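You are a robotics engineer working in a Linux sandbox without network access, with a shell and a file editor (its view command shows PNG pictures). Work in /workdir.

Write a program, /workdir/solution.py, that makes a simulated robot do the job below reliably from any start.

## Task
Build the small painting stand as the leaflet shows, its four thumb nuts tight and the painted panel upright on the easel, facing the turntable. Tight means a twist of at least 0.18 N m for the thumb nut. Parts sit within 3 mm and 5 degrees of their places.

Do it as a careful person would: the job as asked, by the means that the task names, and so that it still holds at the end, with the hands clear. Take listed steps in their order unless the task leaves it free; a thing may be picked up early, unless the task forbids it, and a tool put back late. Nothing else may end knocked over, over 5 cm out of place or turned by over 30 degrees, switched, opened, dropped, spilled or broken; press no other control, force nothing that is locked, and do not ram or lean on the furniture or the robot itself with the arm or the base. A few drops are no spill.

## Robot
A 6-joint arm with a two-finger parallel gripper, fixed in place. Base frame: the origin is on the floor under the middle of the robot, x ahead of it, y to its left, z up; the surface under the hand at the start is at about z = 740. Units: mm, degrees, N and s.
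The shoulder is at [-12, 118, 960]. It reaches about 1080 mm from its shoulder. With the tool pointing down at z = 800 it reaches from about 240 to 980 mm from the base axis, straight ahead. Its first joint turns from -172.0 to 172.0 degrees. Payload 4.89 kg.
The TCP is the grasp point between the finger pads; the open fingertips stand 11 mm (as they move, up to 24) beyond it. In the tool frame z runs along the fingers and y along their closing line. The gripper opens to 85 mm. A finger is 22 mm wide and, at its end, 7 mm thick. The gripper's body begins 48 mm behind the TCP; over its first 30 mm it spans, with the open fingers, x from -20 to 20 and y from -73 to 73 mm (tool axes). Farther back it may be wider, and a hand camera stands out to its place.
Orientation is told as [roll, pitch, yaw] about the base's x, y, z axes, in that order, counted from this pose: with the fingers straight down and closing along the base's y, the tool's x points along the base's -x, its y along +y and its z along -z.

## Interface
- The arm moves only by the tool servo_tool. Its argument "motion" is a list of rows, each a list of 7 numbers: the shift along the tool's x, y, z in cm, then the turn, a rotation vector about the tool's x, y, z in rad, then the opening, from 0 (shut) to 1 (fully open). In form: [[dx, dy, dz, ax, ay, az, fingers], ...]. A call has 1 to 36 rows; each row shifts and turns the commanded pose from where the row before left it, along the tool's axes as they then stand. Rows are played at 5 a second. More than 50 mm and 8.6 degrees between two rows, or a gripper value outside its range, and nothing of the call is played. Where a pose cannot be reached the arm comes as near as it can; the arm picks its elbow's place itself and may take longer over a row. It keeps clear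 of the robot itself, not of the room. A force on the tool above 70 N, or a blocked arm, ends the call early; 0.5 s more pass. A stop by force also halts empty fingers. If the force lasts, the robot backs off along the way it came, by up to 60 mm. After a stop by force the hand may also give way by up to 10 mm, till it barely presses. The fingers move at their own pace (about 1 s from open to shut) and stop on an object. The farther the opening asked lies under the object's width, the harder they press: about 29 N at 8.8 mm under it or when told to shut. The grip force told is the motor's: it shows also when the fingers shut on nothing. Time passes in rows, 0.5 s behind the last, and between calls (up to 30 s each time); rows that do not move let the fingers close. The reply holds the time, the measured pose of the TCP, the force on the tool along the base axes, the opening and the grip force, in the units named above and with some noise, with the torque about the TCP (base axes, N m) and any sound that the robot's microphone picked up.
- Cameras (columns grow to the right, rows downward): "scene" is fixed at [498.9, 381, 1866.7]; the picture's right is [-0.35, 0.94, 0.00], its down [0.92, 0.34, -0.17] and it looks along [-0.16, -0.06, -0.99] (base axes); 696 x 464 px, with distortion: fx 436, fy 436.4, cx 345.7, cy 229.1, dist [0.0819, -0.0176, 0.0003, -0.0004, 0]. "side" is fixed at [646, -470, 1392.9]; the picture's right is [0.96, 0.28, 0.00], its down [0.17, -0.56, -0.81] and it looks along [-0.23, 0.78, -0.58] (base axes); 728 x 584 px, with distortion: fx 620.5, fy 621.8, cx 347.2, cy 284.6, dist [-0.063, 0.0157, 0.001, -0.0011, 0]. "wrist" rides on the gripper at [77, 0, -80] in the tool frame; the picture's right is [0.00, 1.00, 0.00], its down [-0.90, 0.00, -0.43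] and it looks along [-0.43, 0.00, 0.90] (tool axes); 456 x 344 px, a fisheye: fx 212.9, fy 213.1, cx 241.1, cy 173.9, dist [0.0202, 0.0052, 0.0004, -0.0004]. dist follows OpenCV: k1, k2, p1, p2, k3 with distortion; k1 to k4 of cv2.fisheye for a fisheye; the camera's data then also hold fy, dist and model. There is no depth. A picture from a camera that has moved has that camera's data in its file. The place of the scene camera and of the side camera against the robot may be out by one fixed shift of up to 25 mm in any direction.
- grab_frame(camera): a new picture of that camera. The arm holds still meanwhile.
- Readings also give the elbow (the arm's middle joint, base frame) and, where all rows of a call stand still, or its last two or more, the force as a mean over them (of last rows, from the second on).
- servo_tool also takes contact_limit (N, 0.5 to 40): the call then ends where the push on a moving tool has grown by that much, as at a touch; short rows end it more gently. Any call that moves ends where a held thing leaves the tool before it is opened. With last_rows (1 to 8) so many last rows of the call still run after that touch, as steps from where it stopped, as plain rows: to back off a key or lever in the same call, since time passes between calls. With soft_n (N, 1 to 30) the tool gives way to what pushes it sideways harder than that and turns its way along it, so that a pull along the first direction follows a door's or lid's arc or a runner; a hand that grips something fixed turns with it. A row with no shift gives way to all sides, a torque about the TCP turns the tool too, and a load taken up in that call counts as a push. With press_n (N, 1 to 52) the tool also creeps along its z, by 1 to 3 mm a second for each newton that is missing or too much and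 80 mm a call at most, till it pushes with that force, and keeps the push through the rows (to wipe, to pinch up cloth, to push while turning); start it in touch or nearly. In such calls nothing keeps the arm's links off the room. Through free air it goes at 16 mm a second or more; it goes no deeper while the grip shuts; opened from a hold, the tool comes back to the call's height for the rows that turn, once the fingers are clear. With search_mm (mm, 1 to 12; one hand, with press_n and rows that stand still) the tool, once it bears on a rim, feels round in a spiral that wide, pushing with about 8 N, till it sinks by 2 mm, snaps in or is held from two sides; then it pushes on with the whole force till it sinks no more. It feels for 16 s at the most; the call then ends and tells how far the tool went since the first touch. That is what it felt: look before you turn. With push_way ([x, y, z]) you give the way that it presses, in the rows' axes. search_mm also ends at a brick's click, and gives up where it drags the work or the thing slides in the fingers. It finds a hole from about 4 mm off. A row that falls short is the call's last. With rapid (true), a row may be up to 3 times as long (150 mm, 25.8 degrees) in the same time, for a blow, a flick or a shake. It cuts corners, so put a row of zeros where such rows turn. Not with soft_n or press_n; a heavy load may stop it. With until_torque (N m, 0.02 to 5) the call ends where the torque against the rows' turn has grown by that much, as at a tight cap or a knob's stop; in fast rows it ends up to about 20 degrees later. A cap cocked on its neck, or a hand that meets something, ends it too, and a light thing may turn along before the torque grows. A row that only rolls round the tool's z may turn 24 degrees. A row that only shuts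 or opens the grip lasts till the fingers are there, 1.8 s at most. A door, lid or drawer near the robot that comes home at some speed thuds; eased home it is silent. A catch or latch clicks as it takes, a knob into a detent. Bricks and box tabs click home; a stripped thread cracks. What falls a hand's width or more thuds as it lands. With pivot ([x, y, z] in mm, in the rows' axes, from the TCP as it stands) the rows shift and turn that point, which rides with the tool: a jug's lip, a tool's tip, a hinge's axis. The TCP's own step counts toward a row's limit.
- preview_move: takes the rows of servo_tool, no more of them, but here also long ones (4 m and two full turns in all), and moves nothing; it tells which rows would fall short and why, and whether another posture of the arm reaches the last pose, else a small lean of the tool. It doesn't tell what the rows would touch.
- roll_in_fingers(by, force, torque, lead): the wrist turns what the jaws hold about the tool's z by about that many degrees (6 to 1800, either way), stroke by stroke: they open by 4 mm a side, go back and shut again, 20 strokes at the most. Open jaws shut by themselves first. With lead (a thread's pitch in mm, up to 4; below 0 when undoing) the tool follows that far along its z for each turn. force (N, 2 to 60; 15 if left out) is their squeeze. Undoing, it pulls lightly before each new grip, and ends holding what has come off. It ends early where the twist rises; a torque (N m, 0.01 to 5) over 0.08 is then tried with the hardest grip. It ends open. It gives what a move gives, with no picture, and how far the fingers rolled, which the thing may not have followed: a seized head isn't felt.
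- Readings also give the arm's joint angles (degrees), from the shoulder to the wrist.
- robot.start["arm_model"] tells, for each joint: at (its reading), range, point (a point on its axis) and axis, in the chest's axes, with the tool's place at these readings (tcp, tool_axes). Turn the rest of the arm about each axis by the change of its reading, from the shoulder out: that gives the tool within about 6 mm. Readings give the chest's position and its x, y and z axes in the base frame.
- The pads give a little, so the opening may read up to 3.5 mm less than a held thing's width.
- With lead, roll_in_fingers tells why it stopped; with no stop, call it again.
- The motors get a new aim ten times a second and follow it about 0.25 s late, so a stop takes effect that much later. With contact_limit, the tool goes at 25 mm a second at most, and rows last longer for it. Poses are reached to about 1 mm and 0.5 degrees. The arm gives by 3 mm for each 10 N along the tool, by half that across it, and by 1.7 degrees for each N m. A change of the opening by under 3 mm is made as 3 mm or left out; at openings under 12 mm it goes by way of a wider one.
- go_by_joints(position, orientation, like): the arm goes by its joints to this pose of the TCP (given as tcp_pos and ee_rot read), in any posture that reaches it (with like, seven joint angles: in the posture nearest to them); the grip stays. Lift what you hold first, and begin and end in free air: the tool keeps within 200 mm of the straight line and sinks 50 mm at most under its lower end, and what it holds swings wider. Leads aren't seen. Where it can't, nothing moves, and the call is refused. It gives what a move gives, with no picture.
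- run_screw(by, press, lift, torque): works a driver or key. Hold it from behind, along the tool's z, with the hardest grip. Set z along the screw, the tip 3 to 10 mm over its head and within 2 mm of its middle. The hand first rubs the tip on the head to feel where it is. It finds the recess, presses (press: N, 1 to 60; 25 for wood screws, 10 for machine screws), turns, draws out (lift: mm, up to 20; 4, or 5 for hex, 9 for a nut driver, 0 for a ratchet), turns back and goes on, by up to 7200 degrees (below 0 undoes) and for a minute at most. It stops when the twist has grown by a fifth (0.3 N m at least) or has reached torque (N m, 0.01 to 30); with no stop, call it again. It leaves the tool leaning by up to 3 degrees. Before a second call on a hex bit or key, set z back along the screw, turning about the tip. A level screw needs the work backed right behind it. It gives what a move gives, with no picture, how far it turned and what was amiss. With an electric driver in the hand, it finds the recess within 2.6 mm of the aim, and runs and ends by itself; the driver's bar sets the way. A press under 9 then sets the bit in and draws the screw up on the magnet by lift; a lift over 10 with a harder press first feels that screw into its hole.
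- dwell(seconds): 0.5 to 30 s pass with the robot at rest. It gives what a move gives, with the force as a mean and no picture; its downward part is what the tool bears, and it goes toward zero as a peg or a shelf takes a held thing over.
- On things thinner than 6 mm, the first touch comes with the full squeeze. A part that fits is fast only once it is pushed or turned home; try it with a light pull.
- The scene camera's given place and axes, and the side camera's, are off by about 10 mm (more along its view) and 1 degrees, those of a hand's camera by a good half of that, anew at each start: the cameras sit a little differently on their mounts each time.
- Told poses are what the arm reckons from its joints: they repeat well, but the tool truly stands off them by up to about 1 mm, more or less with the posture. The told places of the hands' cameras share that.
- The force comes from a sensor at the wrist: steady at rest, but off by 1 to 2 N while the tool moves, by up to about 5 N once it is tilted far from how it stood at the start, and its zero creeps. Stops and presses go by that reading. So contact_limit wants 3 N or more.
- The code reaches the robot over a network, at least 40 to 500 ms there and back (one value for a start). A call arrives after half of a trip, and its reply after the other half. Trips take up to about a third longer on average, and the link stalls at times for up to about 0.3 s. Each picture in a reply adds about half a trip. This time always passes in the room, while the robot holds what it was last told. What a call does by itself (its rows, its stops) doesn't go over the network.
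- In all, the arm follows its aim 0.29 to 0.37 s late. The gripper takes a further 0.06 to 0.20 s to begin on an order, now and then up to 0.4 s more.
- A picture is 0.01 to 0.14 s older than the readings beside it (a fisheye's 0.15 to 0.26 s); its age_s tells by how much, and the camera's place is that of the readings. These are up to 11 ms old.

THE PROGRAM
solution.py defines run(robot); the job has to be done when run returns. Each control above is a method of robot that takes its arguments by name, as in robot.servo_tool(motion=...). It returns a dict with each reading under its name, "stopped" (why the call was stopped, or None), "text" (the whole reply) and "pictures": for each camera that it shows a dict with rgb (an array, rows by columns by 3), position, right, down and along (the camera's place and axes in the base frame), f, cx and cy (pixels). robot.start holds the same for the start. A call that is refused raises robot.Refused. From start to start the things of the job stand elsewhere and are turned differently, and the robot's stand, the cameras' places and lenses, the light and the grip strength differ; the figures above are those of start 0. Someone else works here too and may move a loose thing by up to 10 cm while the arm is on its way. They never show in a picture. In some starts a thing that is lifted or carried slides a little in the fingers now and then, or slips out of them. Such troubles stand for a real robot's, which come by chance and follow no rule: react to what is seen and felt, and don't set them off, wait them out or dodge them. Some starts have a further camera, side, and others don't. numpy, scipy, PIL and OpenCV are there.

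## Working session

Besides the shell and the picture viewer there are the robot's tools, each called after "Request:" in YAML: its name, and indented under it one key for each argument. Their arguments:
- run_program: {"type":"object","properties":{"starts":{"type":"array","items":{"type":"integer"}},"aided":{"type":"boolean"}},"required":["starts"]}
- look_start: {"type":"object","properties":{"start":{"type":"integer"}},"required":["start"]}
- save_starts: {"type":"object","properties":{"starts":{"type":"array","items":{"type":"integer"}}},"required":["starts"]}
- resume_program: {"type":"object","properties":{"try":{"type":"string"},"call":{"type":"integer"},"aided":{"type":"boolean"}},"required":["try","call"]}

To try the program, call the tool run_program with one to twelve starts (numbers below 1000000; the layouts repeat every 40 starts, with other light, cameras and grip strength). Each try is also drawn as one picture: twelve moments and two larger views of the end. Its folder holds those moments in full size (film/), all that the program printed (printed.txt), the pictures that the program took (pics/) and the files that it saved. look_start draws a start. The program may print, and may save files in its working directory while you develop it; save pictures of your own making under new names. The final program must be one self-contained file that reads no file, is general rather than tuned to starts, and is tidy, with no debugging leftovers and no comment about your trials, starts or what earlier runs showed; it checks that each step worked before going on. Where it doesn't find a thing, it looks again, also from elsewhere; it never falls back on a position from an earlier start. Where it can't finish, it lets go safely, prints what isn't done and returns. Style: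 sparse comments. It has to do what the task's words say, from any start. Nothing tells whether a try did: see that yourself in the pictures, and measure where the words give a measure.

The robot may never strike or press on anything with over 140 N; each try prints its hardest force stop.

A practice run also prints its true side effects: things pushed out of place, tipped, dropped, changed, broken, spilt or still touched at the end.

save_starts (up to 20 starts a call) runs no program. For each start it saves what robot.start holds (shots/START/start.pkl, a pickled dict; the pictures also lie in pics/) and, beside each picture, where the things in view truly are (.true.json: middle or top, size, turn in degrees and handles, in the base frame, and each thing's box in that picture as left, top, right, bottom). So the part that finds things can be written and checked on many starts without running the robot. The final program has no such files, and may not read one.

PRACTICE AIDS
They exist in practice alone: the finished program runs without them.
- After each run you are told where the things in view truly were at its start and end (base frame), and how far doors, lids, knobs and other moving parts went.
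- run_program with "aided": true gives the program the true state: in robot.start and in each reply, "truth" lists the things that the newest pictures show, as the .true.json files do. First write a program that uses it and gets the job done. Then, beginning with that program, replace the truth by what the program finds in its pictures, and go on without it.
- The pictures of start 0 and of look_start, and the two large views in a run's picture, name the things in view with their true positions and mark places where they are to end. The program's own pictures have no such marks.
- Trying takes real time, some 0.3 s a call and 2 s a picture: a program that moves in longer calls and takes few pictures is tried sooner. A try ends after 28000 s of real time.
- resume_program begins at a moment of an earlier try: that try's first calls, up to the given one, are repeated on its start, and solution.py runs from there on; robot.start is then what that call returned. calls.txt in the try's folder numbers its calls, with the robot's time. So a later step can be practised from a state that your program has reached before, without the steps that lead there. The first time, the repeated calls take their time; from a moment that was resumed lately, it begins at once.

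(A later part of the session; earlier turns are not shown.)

```bash
cd /workdir && cat src/g_arm.py src/j_steps.py
```

```text
# ---------------------------------------------------------------- moving

class Slipped(Trouble):
    """The held part left the fingers."""


class Lost(Trouble):
    """A part is nowhere to be seen."""


def reading_pose(reply):
    return pose(reply['tcp_pos'], Rotation.from_euler('xyz', reply['ee_rot'], degrees=True).as_matrix() @ DOWN)


def from_polar(v):
    radius, azimuth, z, lean_x, lean_y, roll = v
    return level(0, 0, z, azimuth) @ pose((radius, 0, 0), turn((lean_x, lean_y, 0), 1) @ turn(Z, roll) @ DOWN)


def apart(A, B):
    d = to_twist(inv(A) @ B)
    return np.linalg.norm(d[:3]), np.linalg.norm(d[3:])


class Arm:
    """Turns poses into rows, and keeps track of the commanded pose (aim) beside the measured one."""

    def __init__(self, robot):
        self.robot, self.linkage = robot, Linkage(robot.start)
        self.read(robot.start)
        self.aim, self.aim_known, self.opening = self.pose, False, self.width
        self.mount = Mount(robot.start['pictures']['wrist']['rgb'])

    def read(self, reply):
        self.reply, self.pose = reply, reading_pose(reply)
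        self.force, self.torque = np.array(reply['wrist_force']), np.array(reply['wrist_torque'])
        self.width, self.squeeze = reply['gripper_width'], reply['finger_force']
        return reply['stopped']

    def row(self, step=np.zeros(6)):
        return [float(v) for v in (*step[:3] / 10, *np.radians(step[3:]), min(1.0, self.opening / FULL_OPEN))]

    def play(self, rows, **options):
        try:
            stopped = self.read(self.robot.servo_tool(motion=rows, **options))
        except self.robot.Refused as refusal:
            raise Trouble(f'a move was refused: {refusal}') from None
        if stopped or 'press_n' in options or 'soft_n' in options:
            self.aim, self.aim_known = self.pose, False
        if stopped and 'left the tool' in stopped:
            raise Slipped('it slipped out of the fingers')
        return stopped

    def move(self, *path, step=40.0, rest=0, **options):
        """Goes through the poses in straight lines; returns why it stopped early, or None."""
        stops = [self.aim]
        for T in path:
            last = stops[-1]
            shift, swing = apart(last, T)
            count = int(max(shift / step, swing / 8.4)) + 1
            stops += [between(last, T, (k + 1) / count) for k in range(count)]
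        stops += stops[-1:] * rest
        for first in range(0, len(stops) - 1, 36):
            part = stops[first:first + 37]
            stopped = self.play([self.row(to_twist(inv(a) @ b)) for a, b in zip(part, part[1:])], **options)
            if stopped:
                return stopped
            self.aim = part[-1]
            shift, swing = apart(self.aim, self.pose)
            if shift > 15 or swing > 8 or 'out of reach' in self.reply['text']:
                self.aim, self.aim_known = self.pose, False
                raise Trouble('the arm fell short of its aim')
        return None

    def rolling(self, degrees, step=23.0):
        count = int(np.ceil(abs(degrees) / step))
        return [self.row(np.r_[0, 0, 0, Z * degrees / count])] * count

    def renew_aim(self):
        """Makes the commanded pose known again, by ordering the arm to where it stands."""
        if not self.aim_known or apart(self.aim, self.pose)[0] > 2:
            self.aim, reply = self.pose, self.reply
            try:
                self.read(self.robot.go_by_joints(position=reply['tcp_pos'], orientation=reply['ee_rot'],
                                                  like=reply['joint angles']))
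            except self.robot.Refused:
                return
            self.aim_known = True

    def set_fingers(self, opening):
        self.opening = float(np.clip(opening, 0, FULL_OPEN))
        self.play([self.row()])

    def feel(self):
        self.read(self.robot.dwell(seconds=0.5))
        return self.force

    def look(self):
        picture = self.robot.grab_frame(camera='wrist')['pictures']['wrist']
        self.mount.offsets.append(picture['position'] - (self.pose @ CAMERA)[:3, 3])
        note('pic', self.pose)  #D
        return View(picture, self.mount, self.width)

    def viewpoint(self, target, yaw, slant, distance):
        """The tool pose whose camera sees target along yaw, slant degrees off straight down."""
        T = tool_pose((0, 0, 0), yaw, slant - angle(CAMERA[:3, 2], Z))
        return shifted(T, target - apply(T @ CAMERA, (0, 0, distance)))

    def clearance(self, T, points, obstacles, limit=25.0):
        """How far the tool's points and the wrist stay off the obstacles; negative where out of reach."""
        solution = self.linkage.solve(T)
        if solution is None:
            return -99.0
        return min(obstacles.gap(apply(T, points), limit), obstacles.gap(solution[1], limit + WRIST) - WRIST)

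    def polar(self, T):
        """Radius, azimuth, height, lean and roll, the roll counted as the last joint turns."""
        azimuth = heading(T[:3, 3])
        R = turn(Z, -azimuth) @ T[:3, :3]
        lean = aligning(-Z, R[:, 2])
        solution = self.linkage.solve(T, margin=-3)
        near = -12 - solution[0][5] if solution else -12
        roll = near + wrap(heading((lean.T @ R @ DOWN)[:, 0]) - near)
        return np.r_[np.hypot(*T[:2, 3]), azimuth, T[2, 3], to_twist(pose(R=lean))[3:5], roll]

    def within_reach(self, v):
        for shift in (0, 15, 30, 50, 75, 100, 130, 160):
            T = from_polar(v + np.eye(6)[0] * shift * np.sign(650 - v[0]))
            if self.linkage.solve(T):
                break
        return T

    def route(self, start, goal, points, obstacles):
        """The lowest clear way from start to goal, round the robot's axis; None if there is none."""
        a, b = self.polar(start), self.polar(goal)
        ends = [(T, self.clearance(T, points, obstacles), apply(T, points)[:, 2].min()) for T in (start, goal)]
        if ends[1][1] < -1:
            return None

        def clear(T, margin):
            gap, low = 20, obstacles.table + 62
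            for end, end_gap, end_low in ends:
                away = np.linalg.norm(T[:2, 3] - end[:2, 3]) + apart(T, end)[1]
                gap, low = min(gap, min(end_gap, margin) - 1 + 0.4 * away), min(low, end_low - 2 + 0.6 * away)
            return apply(T, points)[:, 2].min() > low and self.clearance(T, points, obstacles) > max(gap, -2)

        for margin, rise in itertools.product((8, 1.5), (None, 0, 30, 60, 100, 150, 210, 280)):
            corners = [a, b]
            if rise is not None:
                corners[1:1] = [np.r_[v[:2], max(a[2], b[2]) + rise, v[3:]] for v in (a, b)]
            path = []
            for p, q in zip(corners, corners[1:]):
                d = np.abs(q - p)
                way = np.linalg.norm([d[0], np.radians(d[1]) * max(p[0], q[0]), d[2]])
                swing = np.linalg.norm([d[3], d[4], q[5] + q[1] - p[5] - p[1]])
                count = int(np.ceil(max(way / 44, swing / 8) - 0.01))
                leg = [self.within_reach(p + (q - p) * (k + 1) / count) for k in range(count)]
                path += leg + leg[-1:]
            if all(clear(T, margin) for T in path):
                return path[:-2] + [goal]
        return None


# ---------------------------------------------------------------- the leaflet's steps

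Step = collections.namedtuple('Step', 'kind support seat depth')
STEPS = ([Step('rib', 'base', pose((x, 0, 0)), 5) for x in (70, -70)]
         + [Step('deck', 'base', pose((0, 0, DECK_TOP)), 27), Step('ring', 'base', pose((70, 0, RING_TOP)), 19)]
         + [Step('nut', 'base', pose((x, y, z + THREAD)), STUD - THREAD) for x, y, z in NUT_SEATS]
         + [Step('cheek', 'deck', pose((x, CHEEK_Y, 0)), 12) for x in (48, -48)]
         + [Step('bar', 'deck', pose((0, CHEEK_Y + y, z)), 20) for y, z in ((28.9, 28), (10.5, 100))]
         + [Step('cup', 'ring', pose((46, -40, -26)), 26), Step('dish', 'ring', pose((40, 40, -6)), 6),
            Step('turntable', 'deck', pose((0, -58, -8)), 8),
            Step('panel', 'deck', pose((0, 35.6, 10.4), turn(X, -EASEL_LEAN)), 18)])
BOLTED = 8  # the nuts are tightened after so many steps
```

```bash
cd /workdir && cat src/h_survey.py
```

```text
# ---------------------------------------------------------------- telling what stands where

STOCK = {'nut': 4, 'bar': 2, 'cup': 1, 'dish': 1, 'turntable': 1}
BLOCK_HEIGHT, BASE_HEIGHT = 14, 11
SURE = 0.6
LEVEL = (8, 8, 4, 0.2, 0.2, 6)
HALF_TURN = pose(R=turn(Z, 180))
RACK_PLACES = ([('rib', pose((x, -73, 0))) for x in (-60, -20)] + [('cheek', pose((x, -67, 0))) for x in (20, 60)]
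               + [('panel', pose((0, 132.4, -13.3)))])
BAR_SLOTS = [pose((0, y, -7)) for y in (42, 82)]


def best(fits):
    return max(fits, key=lambda fit: fit.score, default=None)


def fit_at(room, kind, T, views, sigma=LEVEL, reaches=(5, 3, 2, 1.5), without=()):
    return Fit(kind, T, nearest(views, apply(T, SHAPES[kind].middle), 4), sigma, reaches, room.solids(*without))


def find_flat(room, chart, kind, lift=0, sigma=LEVEL):
    """The best fit of a large level thing, tried both ways round."""
    fits = []
    for suit, T in chart.peaks(kind, UPRIGHT, room.table + lift, 5):
        for flip in (SAME, HALF_TURN):
            fits.append(fit_at(room, kind, T @ flip, chart.views, sigma, (9, 7, 5, 3, 2, 1.5)))
            fits[-1].score += suit + fits[-1].edge
    fit = best(fit for fit in fits if fit.edge > 0.25 and fit.count > 100)
    if not fit:
        raise Trouble(f'the {kind} is not to be seen')
    return fit


def add_backdrop(room, chart, outward):
    """Enters the table's outline, the leaflets that stand on it and the wall behind it."""
    steps = np.arange(-250, 251, chart.cell)
    x, y = np.meshgrid(steps, steps)
    inside = (np.abs(x) < 215) & (y > -70) & (y < -45)
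    band = (np.abs(x) < 245) & (y > -100) & (y < -45) & ((np.abs(x) > 226) | (y < -80))
    peaks = chart.peaks('leaflet', RESTS['leaflet'][0], room.table, 8, [np.float32(inside), np.float32(band)],
                        room.table + 5)
    fits = [fit_at(room, 'leaflet', T, chart.views, (15, 15, 0.5, 1, 1, 4), (12, 8, 5, 3, 2)) for _, T in peaks
            if angle(np.cross(Z, T[:3, 0]), outward) < 35]
    for fit in sorted(fits, key=lambda fit: -fit.score):
        if fit.score > 0.5 and all(np.linalg.norm(fit.pose[:3, 3] - other.pose[:3, 3]) > 400
                                   for other in room.all('leaflet')):
            slid = [fit_at(room, 'leaflet', fit.pose @ pose((x, 0, 0)), chart.views, (8, 1, 0.5, 0.2, 0.2, 0.2), (6,))
                    for x in range(-120, 121, 20)]
            room.add('leaflet', best(slid).pose)
    wood = chart.grid[cv2.blur(chart.layer('wood', round(room.table))[0], (7, 7)) > 0.6]
    frame = min((level(0, 0, room.table, heading(outward) - 90 + yaw) for yaw in range(-15, 16)),
                key=lambda T: np.ptp(np.percentile(wood @ T[:2, 1], (0.2, 99.8))))
    room.top = frame[:2, :2], *np.percentile(wood @ frame[:2, :2], (0.2, 99.8), axis=0)
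    room.add('wall', frame @ pose((0, room.top[2][1] + 25, 0)))


def weigh(room, fit, *without):
    """Marks a fit down where it would be hidden, float, sink into something or rest in an unusual way."""
    shape = SHAPES[fit.kind]
    P, obstacles = apply(fit.pose, shape.P), Obstacles(room.solids(*without), room.table)
    gap = obstacles.gap(P)
    if fit.kind == 'turntable':  # its pin may stand in a hole
        gap = min(gap, obstacles.gap(P[shape.P[:, 2] > 7]), key=abs)
    misfit = max(gap, -1.5 * gap) if fit.kind in STOCK else gap - 4
    facing = sum(len(shape.edges(apply(inv(fit.pose), m.view.camera[:3, 3]))[0]) for m in fit.matches)
    fit.score -= (0.04 * ramp(fit.pose[2, 2], 1, -1) + 0.2 * ramp(misfit, 2, 7)
                  + 0.3 * ramp(room.table - P[:, 2].min(), 4, 8) + 0.35 * ramp(fit.count / (facing + 1), 0.4, 0.15))
    return fit


def find_loose(room, chart, kind, count, without=()):
    """Fits of a part in each way that it can rest, at the likeliest places; the best come first."""
    fits, shape = [], SHAPES[kind]
    for R in RESTS.get(kind, [UPRIGHT]):
        for _, T in chart.peaks(kind, R, room.table + 5, count):
            p = apply(T, shape.middle)
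            T = resting(kind, T[:3, :3], *p[:2], room.floor(p, *without))
            flips = [T] if abs(R[2, 2]) > 0.9 and shape.round else [T, pose(p) @ HALF_TURN @ pose(-p) @ T]
            fits += [fit_at(room, kind, U, chart.views, (6, 6, 5, 2, 2, 10), without=without) for U in flips]
    return sorted((weigh(room, fit, *without) for fit in fits if fit.count > 25 and fit.colour > 0.15),
                  key=lambda fit: -fit.score)


def intrudes(room, fit, *without):
    """Whether the fit would lie inside another part or under a leaflet."""
    shape = SHAPES[fit.kind]
    P = apply(fit.pose, shape.P[::3])
    for thing in room.things:
        if thing.kind == 'leaflet':
            x, y, z = apply(inv(thing.pose), P).T
            if ((np.abs(x) < thing.shape.high[0]) & (y > 0) & (z > 0)).mean() > 0.3:
                return True
        elif thing not in without and (thing.kind in RESTS or (fit.kind, thing.kind) == ('panel', 'deck')):
            if shape.round and thing.shape.round:
                if np.linalg.norm(thing.middle - P.mean(0)) < 0.6 * (shape.radius + thing.shape.radius):
                    return True
            elif (thing.shape.distance(apply(inv(thing.pose), P)) < 1.5).mean() > 0.3:
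                return True
    return False


def front_first(T, views):
    """Turns the base plate's pose so that its yellow FRONT mark lies towards -y."""
    patch = np.array([(x, y, 0) for x in range(-20, 21, 2) for y in range(-100, -72, 2)])[None]

    def yellow(U):
        return sum(1 - sample(view.maps['steel'], view.project(apply(U, patch))).mean()
                   for view in nearest(views, T[:3, 3], 4))

    return max((T, T @ HALF_TURN), key=yellow)


def painted_first(T, views, before):
    """Turns the panel's pose so that its painted face looks towards -y and the painted sea is at its foot."""
    face = np.array([(x, 0, z) for x in range(-55, 56, 10) for z in (20, 30, 40, 50, 120, 135, 150, 165)])
    sea = np.where(face[:, 2] < 89, 1, -1)

    def suit(U):
        total, P = -np.linalg.norm(U[:3, 3] - before[:3, 3]) / 100, apply(U, face)
        for view in views:
            blue = sample(view.maps['blue'], view.project(P[None]))[0]
            total += view.shows(P) @ (blue * sea - 0.12) * max(0, unit(P.mean(0) - view.camera[:3, 3]) @ U[:3, 1])
        note('paint', U, total)  #D
        return total

    return max((T @ flip @ over for flip in (SAME, HALF_TURN) for over in (SAME, pose((0, 0, 178), turn(Y, 180)))),
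               key=suit)


def take_stock(room, views, base):
    """Calibrates the camera and enters all that the views show into the room."""
    centre = unit(base[:3, 3] * (1, 1, 0)) * 580
    deck = find_flat(room, Chart(views, centre, 640, 4.0), 'deck', BLOCK_HEIGHT)
    (base, deck), _ = calibrate(views[0].mount, [('base', base), ('deck', deck.pose)], views)
    room.table = base[2, 3] - BASE_HEIGHT
    room.add('base', front_first(levelled(base), views))
    room.add('deck', best(fit_at(room, 'deck', deck @ flip, views) for flip in (SAME, HALF_TURN)).pose)
    coarse, fine = Chart(views, centre, 720, 4.0), Chart(views, centre, 600, 2.5)
    for kind, lift in (('board', 0), ('ring', BLOCK_HEIGHT), ('rack', 0)):
        fit = find_flat(room, coarse, kind, lift, (8, 8, 0.2, 0.05, 0.05, 6))
        note(kind, fit)  #D
        room.add(kind, fit.pose)
    for plate in room.all('deck', 'ring'):
        room.add(plate.kind + ' rest', plate.pose)
    rack = room.all('rack')[0]
    options = [[fit_at(room, kind, rack.pose @ flip @ T, views, (4, 4, 0.05, 1, 1, 2), (4, 3, 2, 1.5))
                for kind, T in RACK_PLACES] for flip in (SAME, HALF_TURN)]
    k = np.argmax([sum(fit.score for fit in fits) for fits in options])
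    if np.median([fit.edge for fit in options[k]]) < 0.5:
        raise Trouble('the parts in the rack are not to be seen')
    rack.pose = rack.pose @ (HALF_TURN if k else SAME)
    for fit in options[k]:
        note(fit.kind, fit)  #D
        room.add(fit.kind, fit.pose)
    add_backdrop(room, coarse, rack.pose[:3, 1] * np.sign(rack.pose[:3, 1] @ centre))
    for kind in ('turntable', 'cup', 'dish', 'bar', 'nut'):
        fits = find_loose(room, fine, kind, 3 * STOCK[kind])
        for fit in fits:
            if len(room.all(kind)) < STOCK[kind] and fit.score > 0.2 and not intrudes(room, fit):
                note(kind, fit)  #D
                room.add(kind, fit.pose)
    bare = (coarse.layer('wood', round(room.table))[0] > 0.75).astype(np.uint8)
    space = cv2.distanceTransform(bare, cv2.DIST_L2, 3) * coarse.cell
    room.spots = np.dstack([coarse.grid, space])[::5, ::5][space[::5, ::5] > 30]


def righting(kind, T):
    """The least turn that leaves a part as it would rest on a level floor."""
    R = T[:3, :3]
    ups = [unit(Z - R[:, 2] * R[2, 2] + 1e-9) if SHAPES[kind].round and abs(rest[2, 2]) < 0.1 else R @ rest[2]
           for rest in RESTS.get(kind, [UPRIGHT])]
    return aligning(max(ups, key=lambda up: up[2]), Z)


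def settle(room, fit, views, *without):
    """Refits a part that stands nearly as it would on a level floor so that it does so exactly."""
    shape, R = SHAPES[fit.kind], righting(fit.kind, fit.pose)
    if angle(R[2], Z) > 5:
        return fit
    middle = apply(fit.pose, shape.middle)
    T = pose(middle, R @ fit.pose[:3, :3]) @ pose(-shape.middle)
    floor = room.floor(middle, *without)
    gap = apply(T, shape.P)[:, 2].min() - floor
    free = fit_at(room, fit.kind, T, views, (3, 3, 2, 0.01, 0.01, 3), (2, 1.5), without)
    may_stand_in_slot = floor > room.table and T[2, 2] > 0.9
    if abs(gap) <= (3 if may_stand_in_slot else 9):
        down = fit_at(room, fit.kind, shifted(T, -gap * Z), views, (3, 3, 0.1, 0.01, 0.01, 3), (5, 3, 2, 1.5), without)
        free = down if down.score > free.score - 0.15 else free
    return free if free.score > fit.score - 0.2 else fit


def colour_volume(room, thing, views, low, cell, size):
    """How well each cell of a box fits the part's colour; what other parts account for counts little."""
    P = (low + cell * np.moveaxis(np.indices(size), 0, -1)).reshape(size[0], -1, 3)
    total = 0
    for view in views:
        cap = np.ones(view.rgb.shape[:2], np.float32)
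        for other in room.things:
            if other is not thing and COLOURS.get(other.kind, 'brown') != 'brown':
                points = apply(other.pose, other.shape.P)
                points = points[view.shows(points)]
                if len(points):
                    cv2.fillConvexPoly(cap, cv2.convexHull(view.project(points).astype(np.int32)), 0.45)
        uv, eye = view.project(P), view.camera[:3, 3]
        behind = eye + (P - eye) * (eye[2] - room.table) / np.maximum(eye[2] - P[..., 2:], 1)
        own = sample(np.minimum(view.maps[COLOURS[thing.kind]], cap), uv)
        own = np.minimum(own, 0.3 + room.over_table(behind, 15))
        total = total + 0.3 + sample(view.clear, uv / 4) * (own - 0.3)
    return (total * room.over_table(P, -20)).reshape(size) / len(views)


def attitudes(room, thing, views, count=3000, cell=4.0):
    """Poses of a plate, at any slant, in which it fills what shows its colour; found by random climbing."""
    shape, chance, reach = thing.shape, np.random.default_rng(0), 110 + thing.shape.radius
    low, size = np.r_[thing.middle[:2] - reach, room.table - cell], np.array([2 * reach, 2 * reach, 220]) // cell
    volume = colour_volume(room, thing, views, low, cell, size.astype(int))
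    volume[..., 0] = 0
    P = chance.uniform(shape.low - 14, shape.high + 14, (4000, 3)) - shape.middle
    P -= np.outer(P @ shape.axes[2], shape.axes[2])
    away = shape.distance(P + shape.middle)
    P = np.vstack([P[away < -1][:60], P[(away > 5) & (away < 14)][:40]])

    def suit(R, p):
        cells = np.clip((P @ R.as_matrix().swapaxes(1, 2) + (p - low)[:, None]) / cell + 0.5, 0, size - 1)
        values = volume[tuple(np.moveaxis(cells.astype(int), -1, 0))]
        return values[:, :60].mean(1) - 0.6 * values[:, 60:].mean(1)

    odds = volume.ravel().astype(float) ** 6
    p = low + cell * np.c_[np.unravel_index(chance.choice(len(odds), count, p=odds / odds.sum()), volume.shape)]
    R = Rotation.from_quat(chance.normal(size=(count, 4)))
    score = suit(R, p)
    for step in np.geomspace(16, 1.5, 110):
        jump = chance.normal(0, step, (count, 6)) * (chance.random((count, 6)) < 0.5)
        S, q = R * Rotation.from_rotvec(jump[:, :3], degrees=True), p + jump[:, 3:]
        new = suit(S, q)
        better = (new > score)[:, None]
        R = Rotation.from_quat(np.where(better, S.as_quat(), R.as_quat()))
        p, score = np.where(better, q, p), np.maximum(new, score)
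    found = []
    for k in np.argsort(-score)[:400]:
        T = pose(p[k], R[int(k)].as_matrix()) @ pose(-shape.middle)
        if len(found) < 24 and all(sum(apart(T, U)) > 14 for U in found):
            found.append(T)
    return found


def leaning(room, kind, T, views, *without):
    """Fits of a plate that stands at T but may have rocked over in its slot."""
    return [fit_at(room, kind, T @ pose(R=turn(SHAPES[kind].axes[0], lean)), views, (3, 3, 0.15, 3, 3, 3),
                   (4, 3, 3, 2, 1.5), without) for lean in range(-10, 11, 2)]


def on_deck(room, views, *without):
    """Fits of a cheek that lies on the deck, whose colour it shares; its dark holes give it away."""
    deck, shape, found = room.all('deck')[0], SHAPES['cheek'], []
    chart, steps = Chart(views, deck.middle, 170, 1.5), np.arange(-60, 61) * 1.5
    for R, lift in itertools.product(RESTS['cheek'], (0, 6, 12)):
        P = (np.dstack(np.meshgrid(steps, steps, 0)) @ R + shape.middle)[..., 1:]
        away = np.linalg.norm(P[:, :, None] - CHEEK_HOLES, axis=-1).min(-1)
        stencils = np.float32(away < 3), np.float32((away > 6) & (away < 14) & (shape.section.distance(P) < -1.5))
        floor = deck.pose[2, 3] + lift
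        found += chart.peaks('cheek', R, floor, 2, stencils, floor + 6, 'hole')
    fits = [fit_at(room, 'cheek', T @ pose(shape.middle, turn(axis, tilt)) @ pose(-shape.middle), views,
                   (4, 4, 4, 6, 6, 4), (3, 3, 3, 2, 1.5), without)
            for suit, T in sorted(found, key=lambda peak: -peak[0])[:4] if suit > 0.45
            for axis, tilt in ((Y, 0), (Y, 6), (Y, -6), (Z, 10), (Z, -10))]
    note('holes', [round(s, 2) for s, _ in found], max(fits, key=lambda fit: fit.edge, default=None))  #D
    for fit in fits:
        fit.score = fit.edge + 0.2
    return sorted((fit for fit in fits if fit.edge > 0.5 and fit.count > 150), key=lambda fit: -fit.edge)[:1]


def identify(room, thing, views):
    """The best fit of a loose part in close views, whichever way up it lies."""
    kind, shape, guess = thing.kind, thing.shape, thing.pose
    fits = [fit_at(room, kind, guess, views, (5, 5, 3, 1, 1, 4), (7, 5, 3, 2, 1.5), [thing])]
    if shape.round or kind == 'bar' or fits[0].score < 0.7:
        chart = Chart(views, apply(guess, shape.middle), 130 + shape.radius, 2.0)
        fits += find_loose(room, chart, kind, 2, [thing])

    def merit(fit):
        slanted = min(angle(righting(kind, fit.pose)[2], Z), angle(fit.pose[:3, 2], Z)) > 3
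        return (fit.score - 0.15 * ramp(np.linalg.norm(apply(fit.pose, shape.middle) - thing.middle), 20, 40)
                - slanted * (0.12 if shape.round else 0.2))

    def tilted(T, *reaches, tilt=15):
        fit = fit_at(room, kind, T, views, (5, 5, 5, tilt, tilt, 8), (*reaches, 5, 3, 3, 2, 1.5), [thing])
        return weigh(room, settle(room, fit, views, thing), thing)

    fits = sorted((fit for fit in fits if not intrudes(room, fit, thing)), key=merit, reverse=True)
    fits = [tilted(fit.pose, tilt=tilt) for fit in fits[:4] for tilt in (0.1, 15)]
    if kind in FAINT and guess[2, 2] > 0.9:
        fits += leaning(room, kind, guess, views, thing)
        near = [fit for fit in fits if max(apart(fit.pose, guess)) < 12 and fit.count > 100]
        for fit in near:
            fit.score = max(fit.score, fit.edge - 0.07 + 0.15 * fit.colour)
        if any(fit.score > SURE for fit in near):
            return best(near)
    if max(map(merit, fits), default=0) < 0.7:
        if kind == 'cheek':
            fits += on_deck(room, views, thing)
        if not shape.round:
            slanted = [tilted(T, 8) for T in attitudes(room, thing, views)]
            fits += [fit for fit in slanted if not intrudes(room, fit, thing)]
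        elif fits:
            T = max(fits, key=merit).pose
            middle = pose(apply(T, shape.middle))
            fits += [tilted(middle @ pose(R=turn(turn(Z, yaw) @ X, 25) @ R) @ pose(-shape.middle), 8, 5)
                     for R in (T[:3, :3], turn(Z, heading(T[:3, 0]))) for yaw in range(0, 360, 60)]
    return max((fit for fit in fits if fit.count > 25), key=merit, default=None)
```

```bash
cd /workdir && cat src/i_grips.py
```

```text
# ---------------------------------------------------------------- choosing a grip

Grip = collections.namedtuple('Grip', 'pose width cost plays')
Seat = collections.namedtuple('Seat', 'pose depth flat', defaults=[0, None])
Plan = collections.namedtuple('Plan', 'cost grip source pick pick_opening seat place place_opening')

# A point between the pads, the closing line, the width there, how far the fingertips may pass the point
# (None for a plate that lies flat and is taken by its edges) and a cost.
HOLDS = {
    'rib': [((0, y, 16), X, 6, 6, abs(y) / 20) for y in (0, -15, 15, -30, 30, -45, 45, -58, 58)]
    + [((0, y, 13), Z, 26, None, 3) for y in (0, -18, 18, -68, 68)],
    'cheek': [((0, 9, 100), X, 6, 6, 0), ((0, 7, 85), X, 6, 6, 0.2), ((0, 5, 66), X, 6, 6, 1),
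              ((0, 4.5, 62), unit(Y - 0.108 * Z), 33, None, 3)]
    + [((0, y, z), X, 6, 6, 4) for y, z in ((-8, 45), (13, 60), (30, 28), (-28, 8), (3, 4))],
    'bar': [((x, 0, 14), Y, 6, 6, abs(x) / 20) for x in (0, -15, 15, -30, 30, -42, 42, -52, 52)]
    + [((x, 0, 20), Y, 6, 1, 8 + abs(x) / 20) for x in (0, -25, 25, -48, 48)]
    + [((x, 0, 11), Z, 22, None, 3 + abs(x) / 50) for x in (0, -30, 30, -60, 60)],
    'panel': [((x, 0, 160), Y, 4, 10, abs(x) / 20) for x in (0, -25, 25)] + [((0, 0, 170), Y, 4, 6, 3)]
    + [((x, 0, z), Y, 4, 6, 3 + abs(z - 100) / 40) for x in (-55.5, 55.5) for z in (30, 65, 100, 130, 160)],
    'deck': [((0, 2, -4), X, 24, 8, 0)],
    'ring': [((42.7, 3.8, -3), unit(80 * Y - 6 * X), 51, 13, 0), ((46, -40, -3), Y, 64, 2.2, 8),
             ((39, -40, -3), Y, 64, None, 9)]
    + [((-0.5, y, -3), X, 31, 2.2, 6 + abs(y) / 78) for y in (0, -78, 78)],
    'nut': [((0, 0, 10), X, 26, 5.5, 0)],
    'cup': [((0, 0, 40), X, 50, 8, 0)],
    'dish': [((0, 0, 13), X, 51.4, 4, 0)],
    'turntable': [((0, 0, 14), X, 54, 3.5, 0)],
}
BACK_OFF, HOOK_OPENING, STAND_RADIUS = 60, 32, 175
SKEWS = (22, 30, 37, 44)  # between a flat panel and the fingers that pinch its edge


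@functools.cache
def grips(kind):
    found, shape = [], SHAPES[kind]
    for point, closing, width, depth, cost in HOLDS[kind]:
        across, tip = unit(np.cross(closing, Y if abs(closing[0]) > 0.9 else X)), tip_reach(width)
        pad = np.array([(x, width / 2 - 1, tip - z) for x in range(-9, 10, 2) for z in np.arange(0.5, 30)])
        ways = [closing] if shape.round else [closing, -closing]
        square_only = kind in ('deck', 'ring') and width < 60
        shorts = (0,) if depth is None else (0, 2.5, 5) if depth > 2.5 else (0, 1.5)
        for degrees, y, short in itertools.product(range(0, 360, 10), ways, shorts):
            z = turn(closing, degrees) @ across
            T = pose(point + ((depth or 0) - short - tip) * z, np.c_[np.cross(y, z), y, z])
            if depth is None:
                down = shape.axes[2] * np.sign(shape.axes[2] @ z)
                T = shifted(T, down * ((shape.P @ down).max() - 1 - (apply(T, hand_skin(width)) @ down).max()))
            area = 2 * min((shape.distance(apply(T, pad * (1, side, 1))) < 0).sum() for side in (1, -1))
            if abs(z[2]) > 0.999 if square_only else area > 24:
                plays = [play for play, least in ((14, 2), (8, 1))
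                         if shape.distance(apply(T, hand_skin(width + play))).min() > least]
                if 8 in plays:
                    found.append(Grip(T, width, cost + 0.6 * short + 3 * ramp(area, 90, 24), plays))
    return found


def twins(kind, T):
    """The poses that leave the part looking the same."""
    if SHAPES[kind].round:
        if T[2, 2] < 0.999:
            T = T @ pose(R=turn(Z, heading(T[2, :2]) - 90))
        return [T @ pose(R=turn(Z, spin)) for spin in range(0, 360, 15)]
    return [T, T @ HALF_TURN] if kind in ('rib', 'bar') else [T]


def upward(T):
    """The way that a part leaves its place."""
    return T[:3, 2] if T[2, 2] > 0.95 else Z


def backed(T, distance=BACK_OFF):
    return T @ pose((0, 0, -distance))


def sources(thing):
    """Where a part is held once gripped: as it lies, or a flat panel raised by the edge that was pinched."""
    T, seats = thing.pose, [Seat(thing.pose)]
    if thing.kind == 'panel' and abs(T[2, 1]) > 0.9:
        for out, hinge in ((X, -63.5 * X), (-X, 63.5 * X), (Z, 0 * Z), (-Z, 178 * Z)):
            axis, slope = np.cross(out, Y) * np.sign(T[2, 1]), 90 - angle(T[:3, :3] @ out, Z)
            seats += [Seat(T @ pose(hinge, turn(axis, a)) @ pose(-hinge), 0, T) for a in np.array(SKEWS) - slope]
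    return seats


def hooked(T, seat):
    """Where the fingers shut for the grip T; at a flat panel the lower one reaches just under its edge."""
    if seat.flat is None:
        return T
    line = apply(inv(seat.pose) @ T, np.outer(range(24), Z))
    edge = line[np.argmax(SHAPES['panel'].distance(line) < 0)]
    return shifted(T, apply(seat.flat, edge) - apply(seat.pose, edge)
                   + (HOOK_OPENING / 2 - 5) * T[:3, 1] * np.sign(T[2, 1]))


class Access:
    """The ways that the hand can get at a part in any of the given seats."""

    def __init__(self, arm, room, thing, seats, lean_limit=72, lean_cost=0.05):
        self.arm, self.shape, self.grips, self.check = arm, thing.shape, grips(thing.kind), functools.cache(self.check)
        self.obstacles = Obstacles(room.solids(thing), room.table)
        self.options = [(seat, U) for seat in seats for U in twins(thing.kind, seat.pose)]
        tools = np.array([U for _, U in self.options]) @ np.array([grip.pose for grip in self.grips])[:, None]
        lean = np.degrees(np.arccos(np.clip(-tools[..., 2, 2], -1, 1)))
        roll = np.degrees(np.arctan2(tools[..., 1, 0], tools[..., 0, 0])
                          - np.arctan2(tools[..., 1, 3], tools[..., 0, 3]))
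        lowest = np.array([(T[:, 2, :3] @ hand_skin(grip.width + 8)[::3].T).min(1) + T[:, 2, 3]
                           for T, grip in zip(tools, self.grips)])
        self.costs = np.where((lean < lean_limit) & (lowest > room.table + 0.5),
                              lean * lean_cost + np.abs(wrap(roll - 180)) / 400, np.inf)
        for bad in thing.failed_grips:
            alike = np.abs((tools[..., :3, 1:3] * bad[:3, 1:3]).sum(-2)).min(-1) > 0.92
            self.costs += 3 * alike * (np.linalg.norm(tools[..., :3, 3] - bad[:3, 3], axis=-1) < 12)

    def check(self, g, n):
        """The cost of a tight fit and the opening to come in with."""
        grip, (seat, U) = self.grips[g], self.options[n]
        T, found = hooked(U @ grip.pose, seat), (np.inf, None)
        if self.obstacles.gap(apply(T, hand_skin(grip.width + 8)[::23]), 1) < 0.5:
            return found
        hook = seat.flat is not None
        if hook and self.shape.distance(apply(inv(seat.flat) @ T, hand_skin(HOOK_OPENING))).min() < 1.5:
            return found
        others = [backed(T), shifted(U @ grip.pose, 35 * upward(U)), backed(T, 25)]
        if not all(self.arm.clearance(V, np.zeros((1, 3)), self.obstacles, 2) > -9 for V in others[:2] + [T]):
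            return found
        if T[2, 2] > -0.97:
            above = (shifted(V, rise * Z) for V in others[:2] for rise in (45, 100))
            others += filter(self.arm.linkage.solve, above)
        for extra, play in enumerate([HOOK_OPENING - grip.width] if hook else grip.plays):
            opening = min(grip.width + play, FULL_OPEN)
            skin = hand_skin(opening)
            gap = self.arm.clearance(T, skin, self.obstacles, 6)
            if gap > 0.5:
                gap = min(gap, self.obstacles.gap(apply(U @ grip.pose, hand_skin(grip.width)), 6),
                          *(self.arm.clearance(V, skin, self.obstacles, 8) - 1 for V in others))
            if gap > 0.5:
                found = min(found, (extra + 2.5 * ramp(gap, 5, 0.5), opening))
            if gap > 3.5 or gap < -3:
                break
        return found

    def best(self, g):
        """For grip number g: the cost, the opening and the number of the option."""
        found = (np.inf, None, None)
        for n in np.argsort(self.costs[g])[:40]:
            if self.costs[g, n] >= found[0] - 0.3:
                break
            cost, opening = self.check(g, n)
            if cost + self.costs[g, n] < found[0]:
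                found = (cost + self.costs[g, n], opening, n)
        return found

    def rule_out(self, seat):
        self.costs[:, [other is seat for other, _ in self.options]] = np.inf


def plan_transfer(source, target):
    """The cheapest way to take a part from where it lies to one of the target's seats, or None."""
    floor = source.costs.min(1) + target.costs.min(1) + [grip.cost for grip in source.grips]
    plan = None
    for g in np.argsort(floor):
        if floor[g] >= (plan.cost - 0.3 if plan else np.inf):
            break
        pick_cost, pick_opening, m = source.best(g)
        if pick_opening:
            place_cost, place_opening, n = target.best(g)
            cost = source.grips[g].cost + pick_cost + place_cost
            if place_opening and (not plan or cost < plan.cost):
                plan = Plan(cost, source.grips[g], *source.options[m], pick_opening, *target.options[n], place_opening)
    return plan


def stations(room, thing):
    """Places to set a part down for a new grip, as lists of seats, the more upright ones first."""
    kind, shape, obstacles = thing.kind, thing.shape, Obstacles(room.solids(thing))
    rack, stand, spots = room.all('rack')[0].pose, room.all('base')[0].middle, []
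    for x, y, space in sorted(room.spots, key=lambda s: abs(np.hypot(*s[:2]) - 600) / 4 - min(s[2], 110)):
        if len(spots) < 4 and all(np.hypot(x - a, y - b) > 90 for a, b in spots):
            gap = obstacles.gap(np.array([(x, y, room.table + 8)]), 200)
            if min(space, gap - 10, np.hypot(x - stand[0], y - stand[1]) - STAND_RADIUS) > min(shape.radius, 78):
                spots.append((x, y))

    def bare(T):
        P = apply(T, shape.P[::7])
        inside = np.linalg.norm(P[:, None, :2] - room.spots[:, :2], axis=-1) < room.spots[:, 2] + 1
        return inside.any(1).all() and obstacles.gap(P) > 8

    def on_table(R, yaws):
        places = [resting(kind, turn(Z, yaw) @ R, x, y, room.table) for x, y in spots for yaw in yaws]
        return [Seat(T) for T in places if bare(T)]

    def in_rack(places, depth):
        parts = Obstacles(room.solids(thing, *room.all('rack')))
        return [Seat(rack @ T, depth) for T in places if parts.gap(apply(rack @ T, shape.P)) > 5]

    if shape.round:
        side = turn(X, 70) if kind == 'turntable' else ON_SIDE  # left on its rim, the turntable falls on its face
        return [on_table(UPRIGHT, [0]), on_table(side, range(0, 360, 30)), on_table(INVERTED, [0])]
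    own_places = [T for other, T in RACK_PLACES if other == kind]
    as_it_lies = on_table(thing.pose[:3, :3], range(0, 360, 30))
    if kind in ('cheek', 'panel'):
        return [in_rack(own_places, 13), as_it_lies]
    if kind in ('bar', 'rib'):
        lying = UPRIGHT if kind == 'bar' else turn(Z, 90)
        on_end = [resting(kind, turn(Y, a) @ lying, x, *BAR_SLOTS[0][1:3, 3]) for x in (0, -30, 30) for a in (90, -90)]
        return [in_rack(own_places or BAR_SLOTS[:1], 7), on_table(UPRIGHT, range(0, 180, 30)), in_rack(on_end, 7),
                as_it_lies]
    if kind == 'ring':  # left on its straight edge, it falls the right way up
        return [on_table(R, range(0, 360, 30)) for R in (UPRIGHT, turn(Y, -70), INVERTED)]
    return [as_it_lies]


def plan_move(arm, room, thing, seat):
    """The first move of a chain that ends in the seat; on the way the part may be set down for a new grip."""
    ladder = [[seat]] + [seats for seats in stations(room, thing) if seats]

    @functools.cache
    def target(rung):
        if rung:
            return Access(arm, room, thing, ladder[rung])
        return Access(arm, room, thing, ladder[0], {'nut': 3, 'panel': 95}.get(thing.kind, 24), 0.15)

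    def once_let_go(station):
        T = station.pose
        if 0.3 < T[2, 2] < 0.4:
            return Seat(resting(thing.kind, levelled(T)[:3, :3], *T[:2, 3], room.table))
        return station

    def first_move(starts, rungs):
        source = Access(arm, room, thing, starts)
        for rung, _ in itertools.product(range(rungs), range(12)):
            plan = plan_transfer(source, target(rung))
            if plan and (rung == 0 or first_move([once_let_go(plan.seat)], rung)):
                return plan
            if plan:
                target(rung).rule_out(plan.seat)
        return None

    return first_move(sources(thing), len(ladder))


def plan_aside(arm, room, thing):
    source = Access(arm, room, thing, sources(thing))
    plans = (plan_transfer(source, Access(arm, room, thing, seats)) for seats in stations(room, thing) if seats)
    return next(filter(None, plans), None)


def pressing(thing, along):
    """Poses of the shut fingers on top of a part, the more upright and central ones first."""
    tip = hand_skin(0)[hand_skin(0)[:, 2] > tip_reach(0) - 0.5]
    for lean, offset, yaw in itertools.product((0, 15, 30), (0, 0.3, -0.3, 0.6, -0.6, 0.85, -0.85), range(0, 360, 90)):
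        for axis in range(0, 360 if lean else 1, 90):
            T = pose(R=turn(turn(Z, axis) @ along, lean) @ tool_pose(0, heading(along) + yaw)[:3, :3])
            T = shifted(T, thing.middle + offset * thing.shape.radius * along - tip_reach(0) * T[:3, 2])
            heights = np.arange(30, -10, -0.5)
            P = apply(inv(thing.pose), apply(T, tip) + heights[:, None, None] * Z)
            touching = thing.shape.distance(P).min(1) < 0
            if touching.any():
                yield shifted(T, heights[touching.argmax()] * Z)


def plan_drag(arm, room, thing, planner):
    """A slide under the fingertips after which the planner finds a grip, or else one into the open."""
    start, middle, shape = thing.pose, thing.middle, thing.shape
    obstacles, floor = Obstacles(room.solids(thing) + room.sway(thing), room.table), room.floor(middle, thing)
    around = Obstacles(room.solids(thing, *room.all('rack', 'board')))
    P = apply(start, shape.P)
    raised, skin = P + 2.5 * Z, hand_skin(0)
    along = unit(max(start[:3, :3].T * (shape.high - shape.low)[:, None] * (1, 1, 0), key=np.linalg.norm))
    tools, slides = list(pressing(thing, along)), []
    for yaw, length in itertools.product(range(0, 360, 45), (30, 45, 70, 100, 140, 190)):
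        way = turn(Z, yaw) @ along
        shifts, beyond = np.linspace(0, length, length // 10 + 2)[:, None] * way, middle + (length + 12) * way
        if (room.over_table(beyond, 15) and (room.floor(beyond, thing) == floor or thing.kind != 'panel')
                and min(obstacles.gap(raised + d, 2) for d in shifts) >= min(0, obstacles.gap(raised) - 1.5)):
            space = around.gap(P + shifts[-1] + 10 * Z, 60) - around.gap(P + 10 * Z, 60)
            topples = not shape.round and abs(start[2, :3] @ shape.axes[2]) < 0.5 and yaw % 180 > 0
            slides.append((length / 4 + 8 * (yaw % 90 > 0) + 80 * topples - space * (thing.kind != 'panel'), shifts))
    found = []
    for cost, shifts in sorted(slides, key=lambda slide: slide[0]):
        free = (T for T in tools if all(arm.clearance(shifted(T, d), skin, obstacles, 3) > 2
                                        for d in (*shifts, 40 * Z, shifts[-1] + 40 * Z)))
        T = next((T for T in free if arm.route(arm.aim, shifted(T, 40 * Z), skin, obstacles)), None)
        if T is not None:
            thing.pose = shifted(start, shifts[-1])
            possible = planner()
            thing.pose = start
            if possible:
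                return T, shifts[-1]
            found.append((T, shifts[-1]) if cost < 5 else None)
            if len(found) > 14:
                break
    return found[0] if found else None
```

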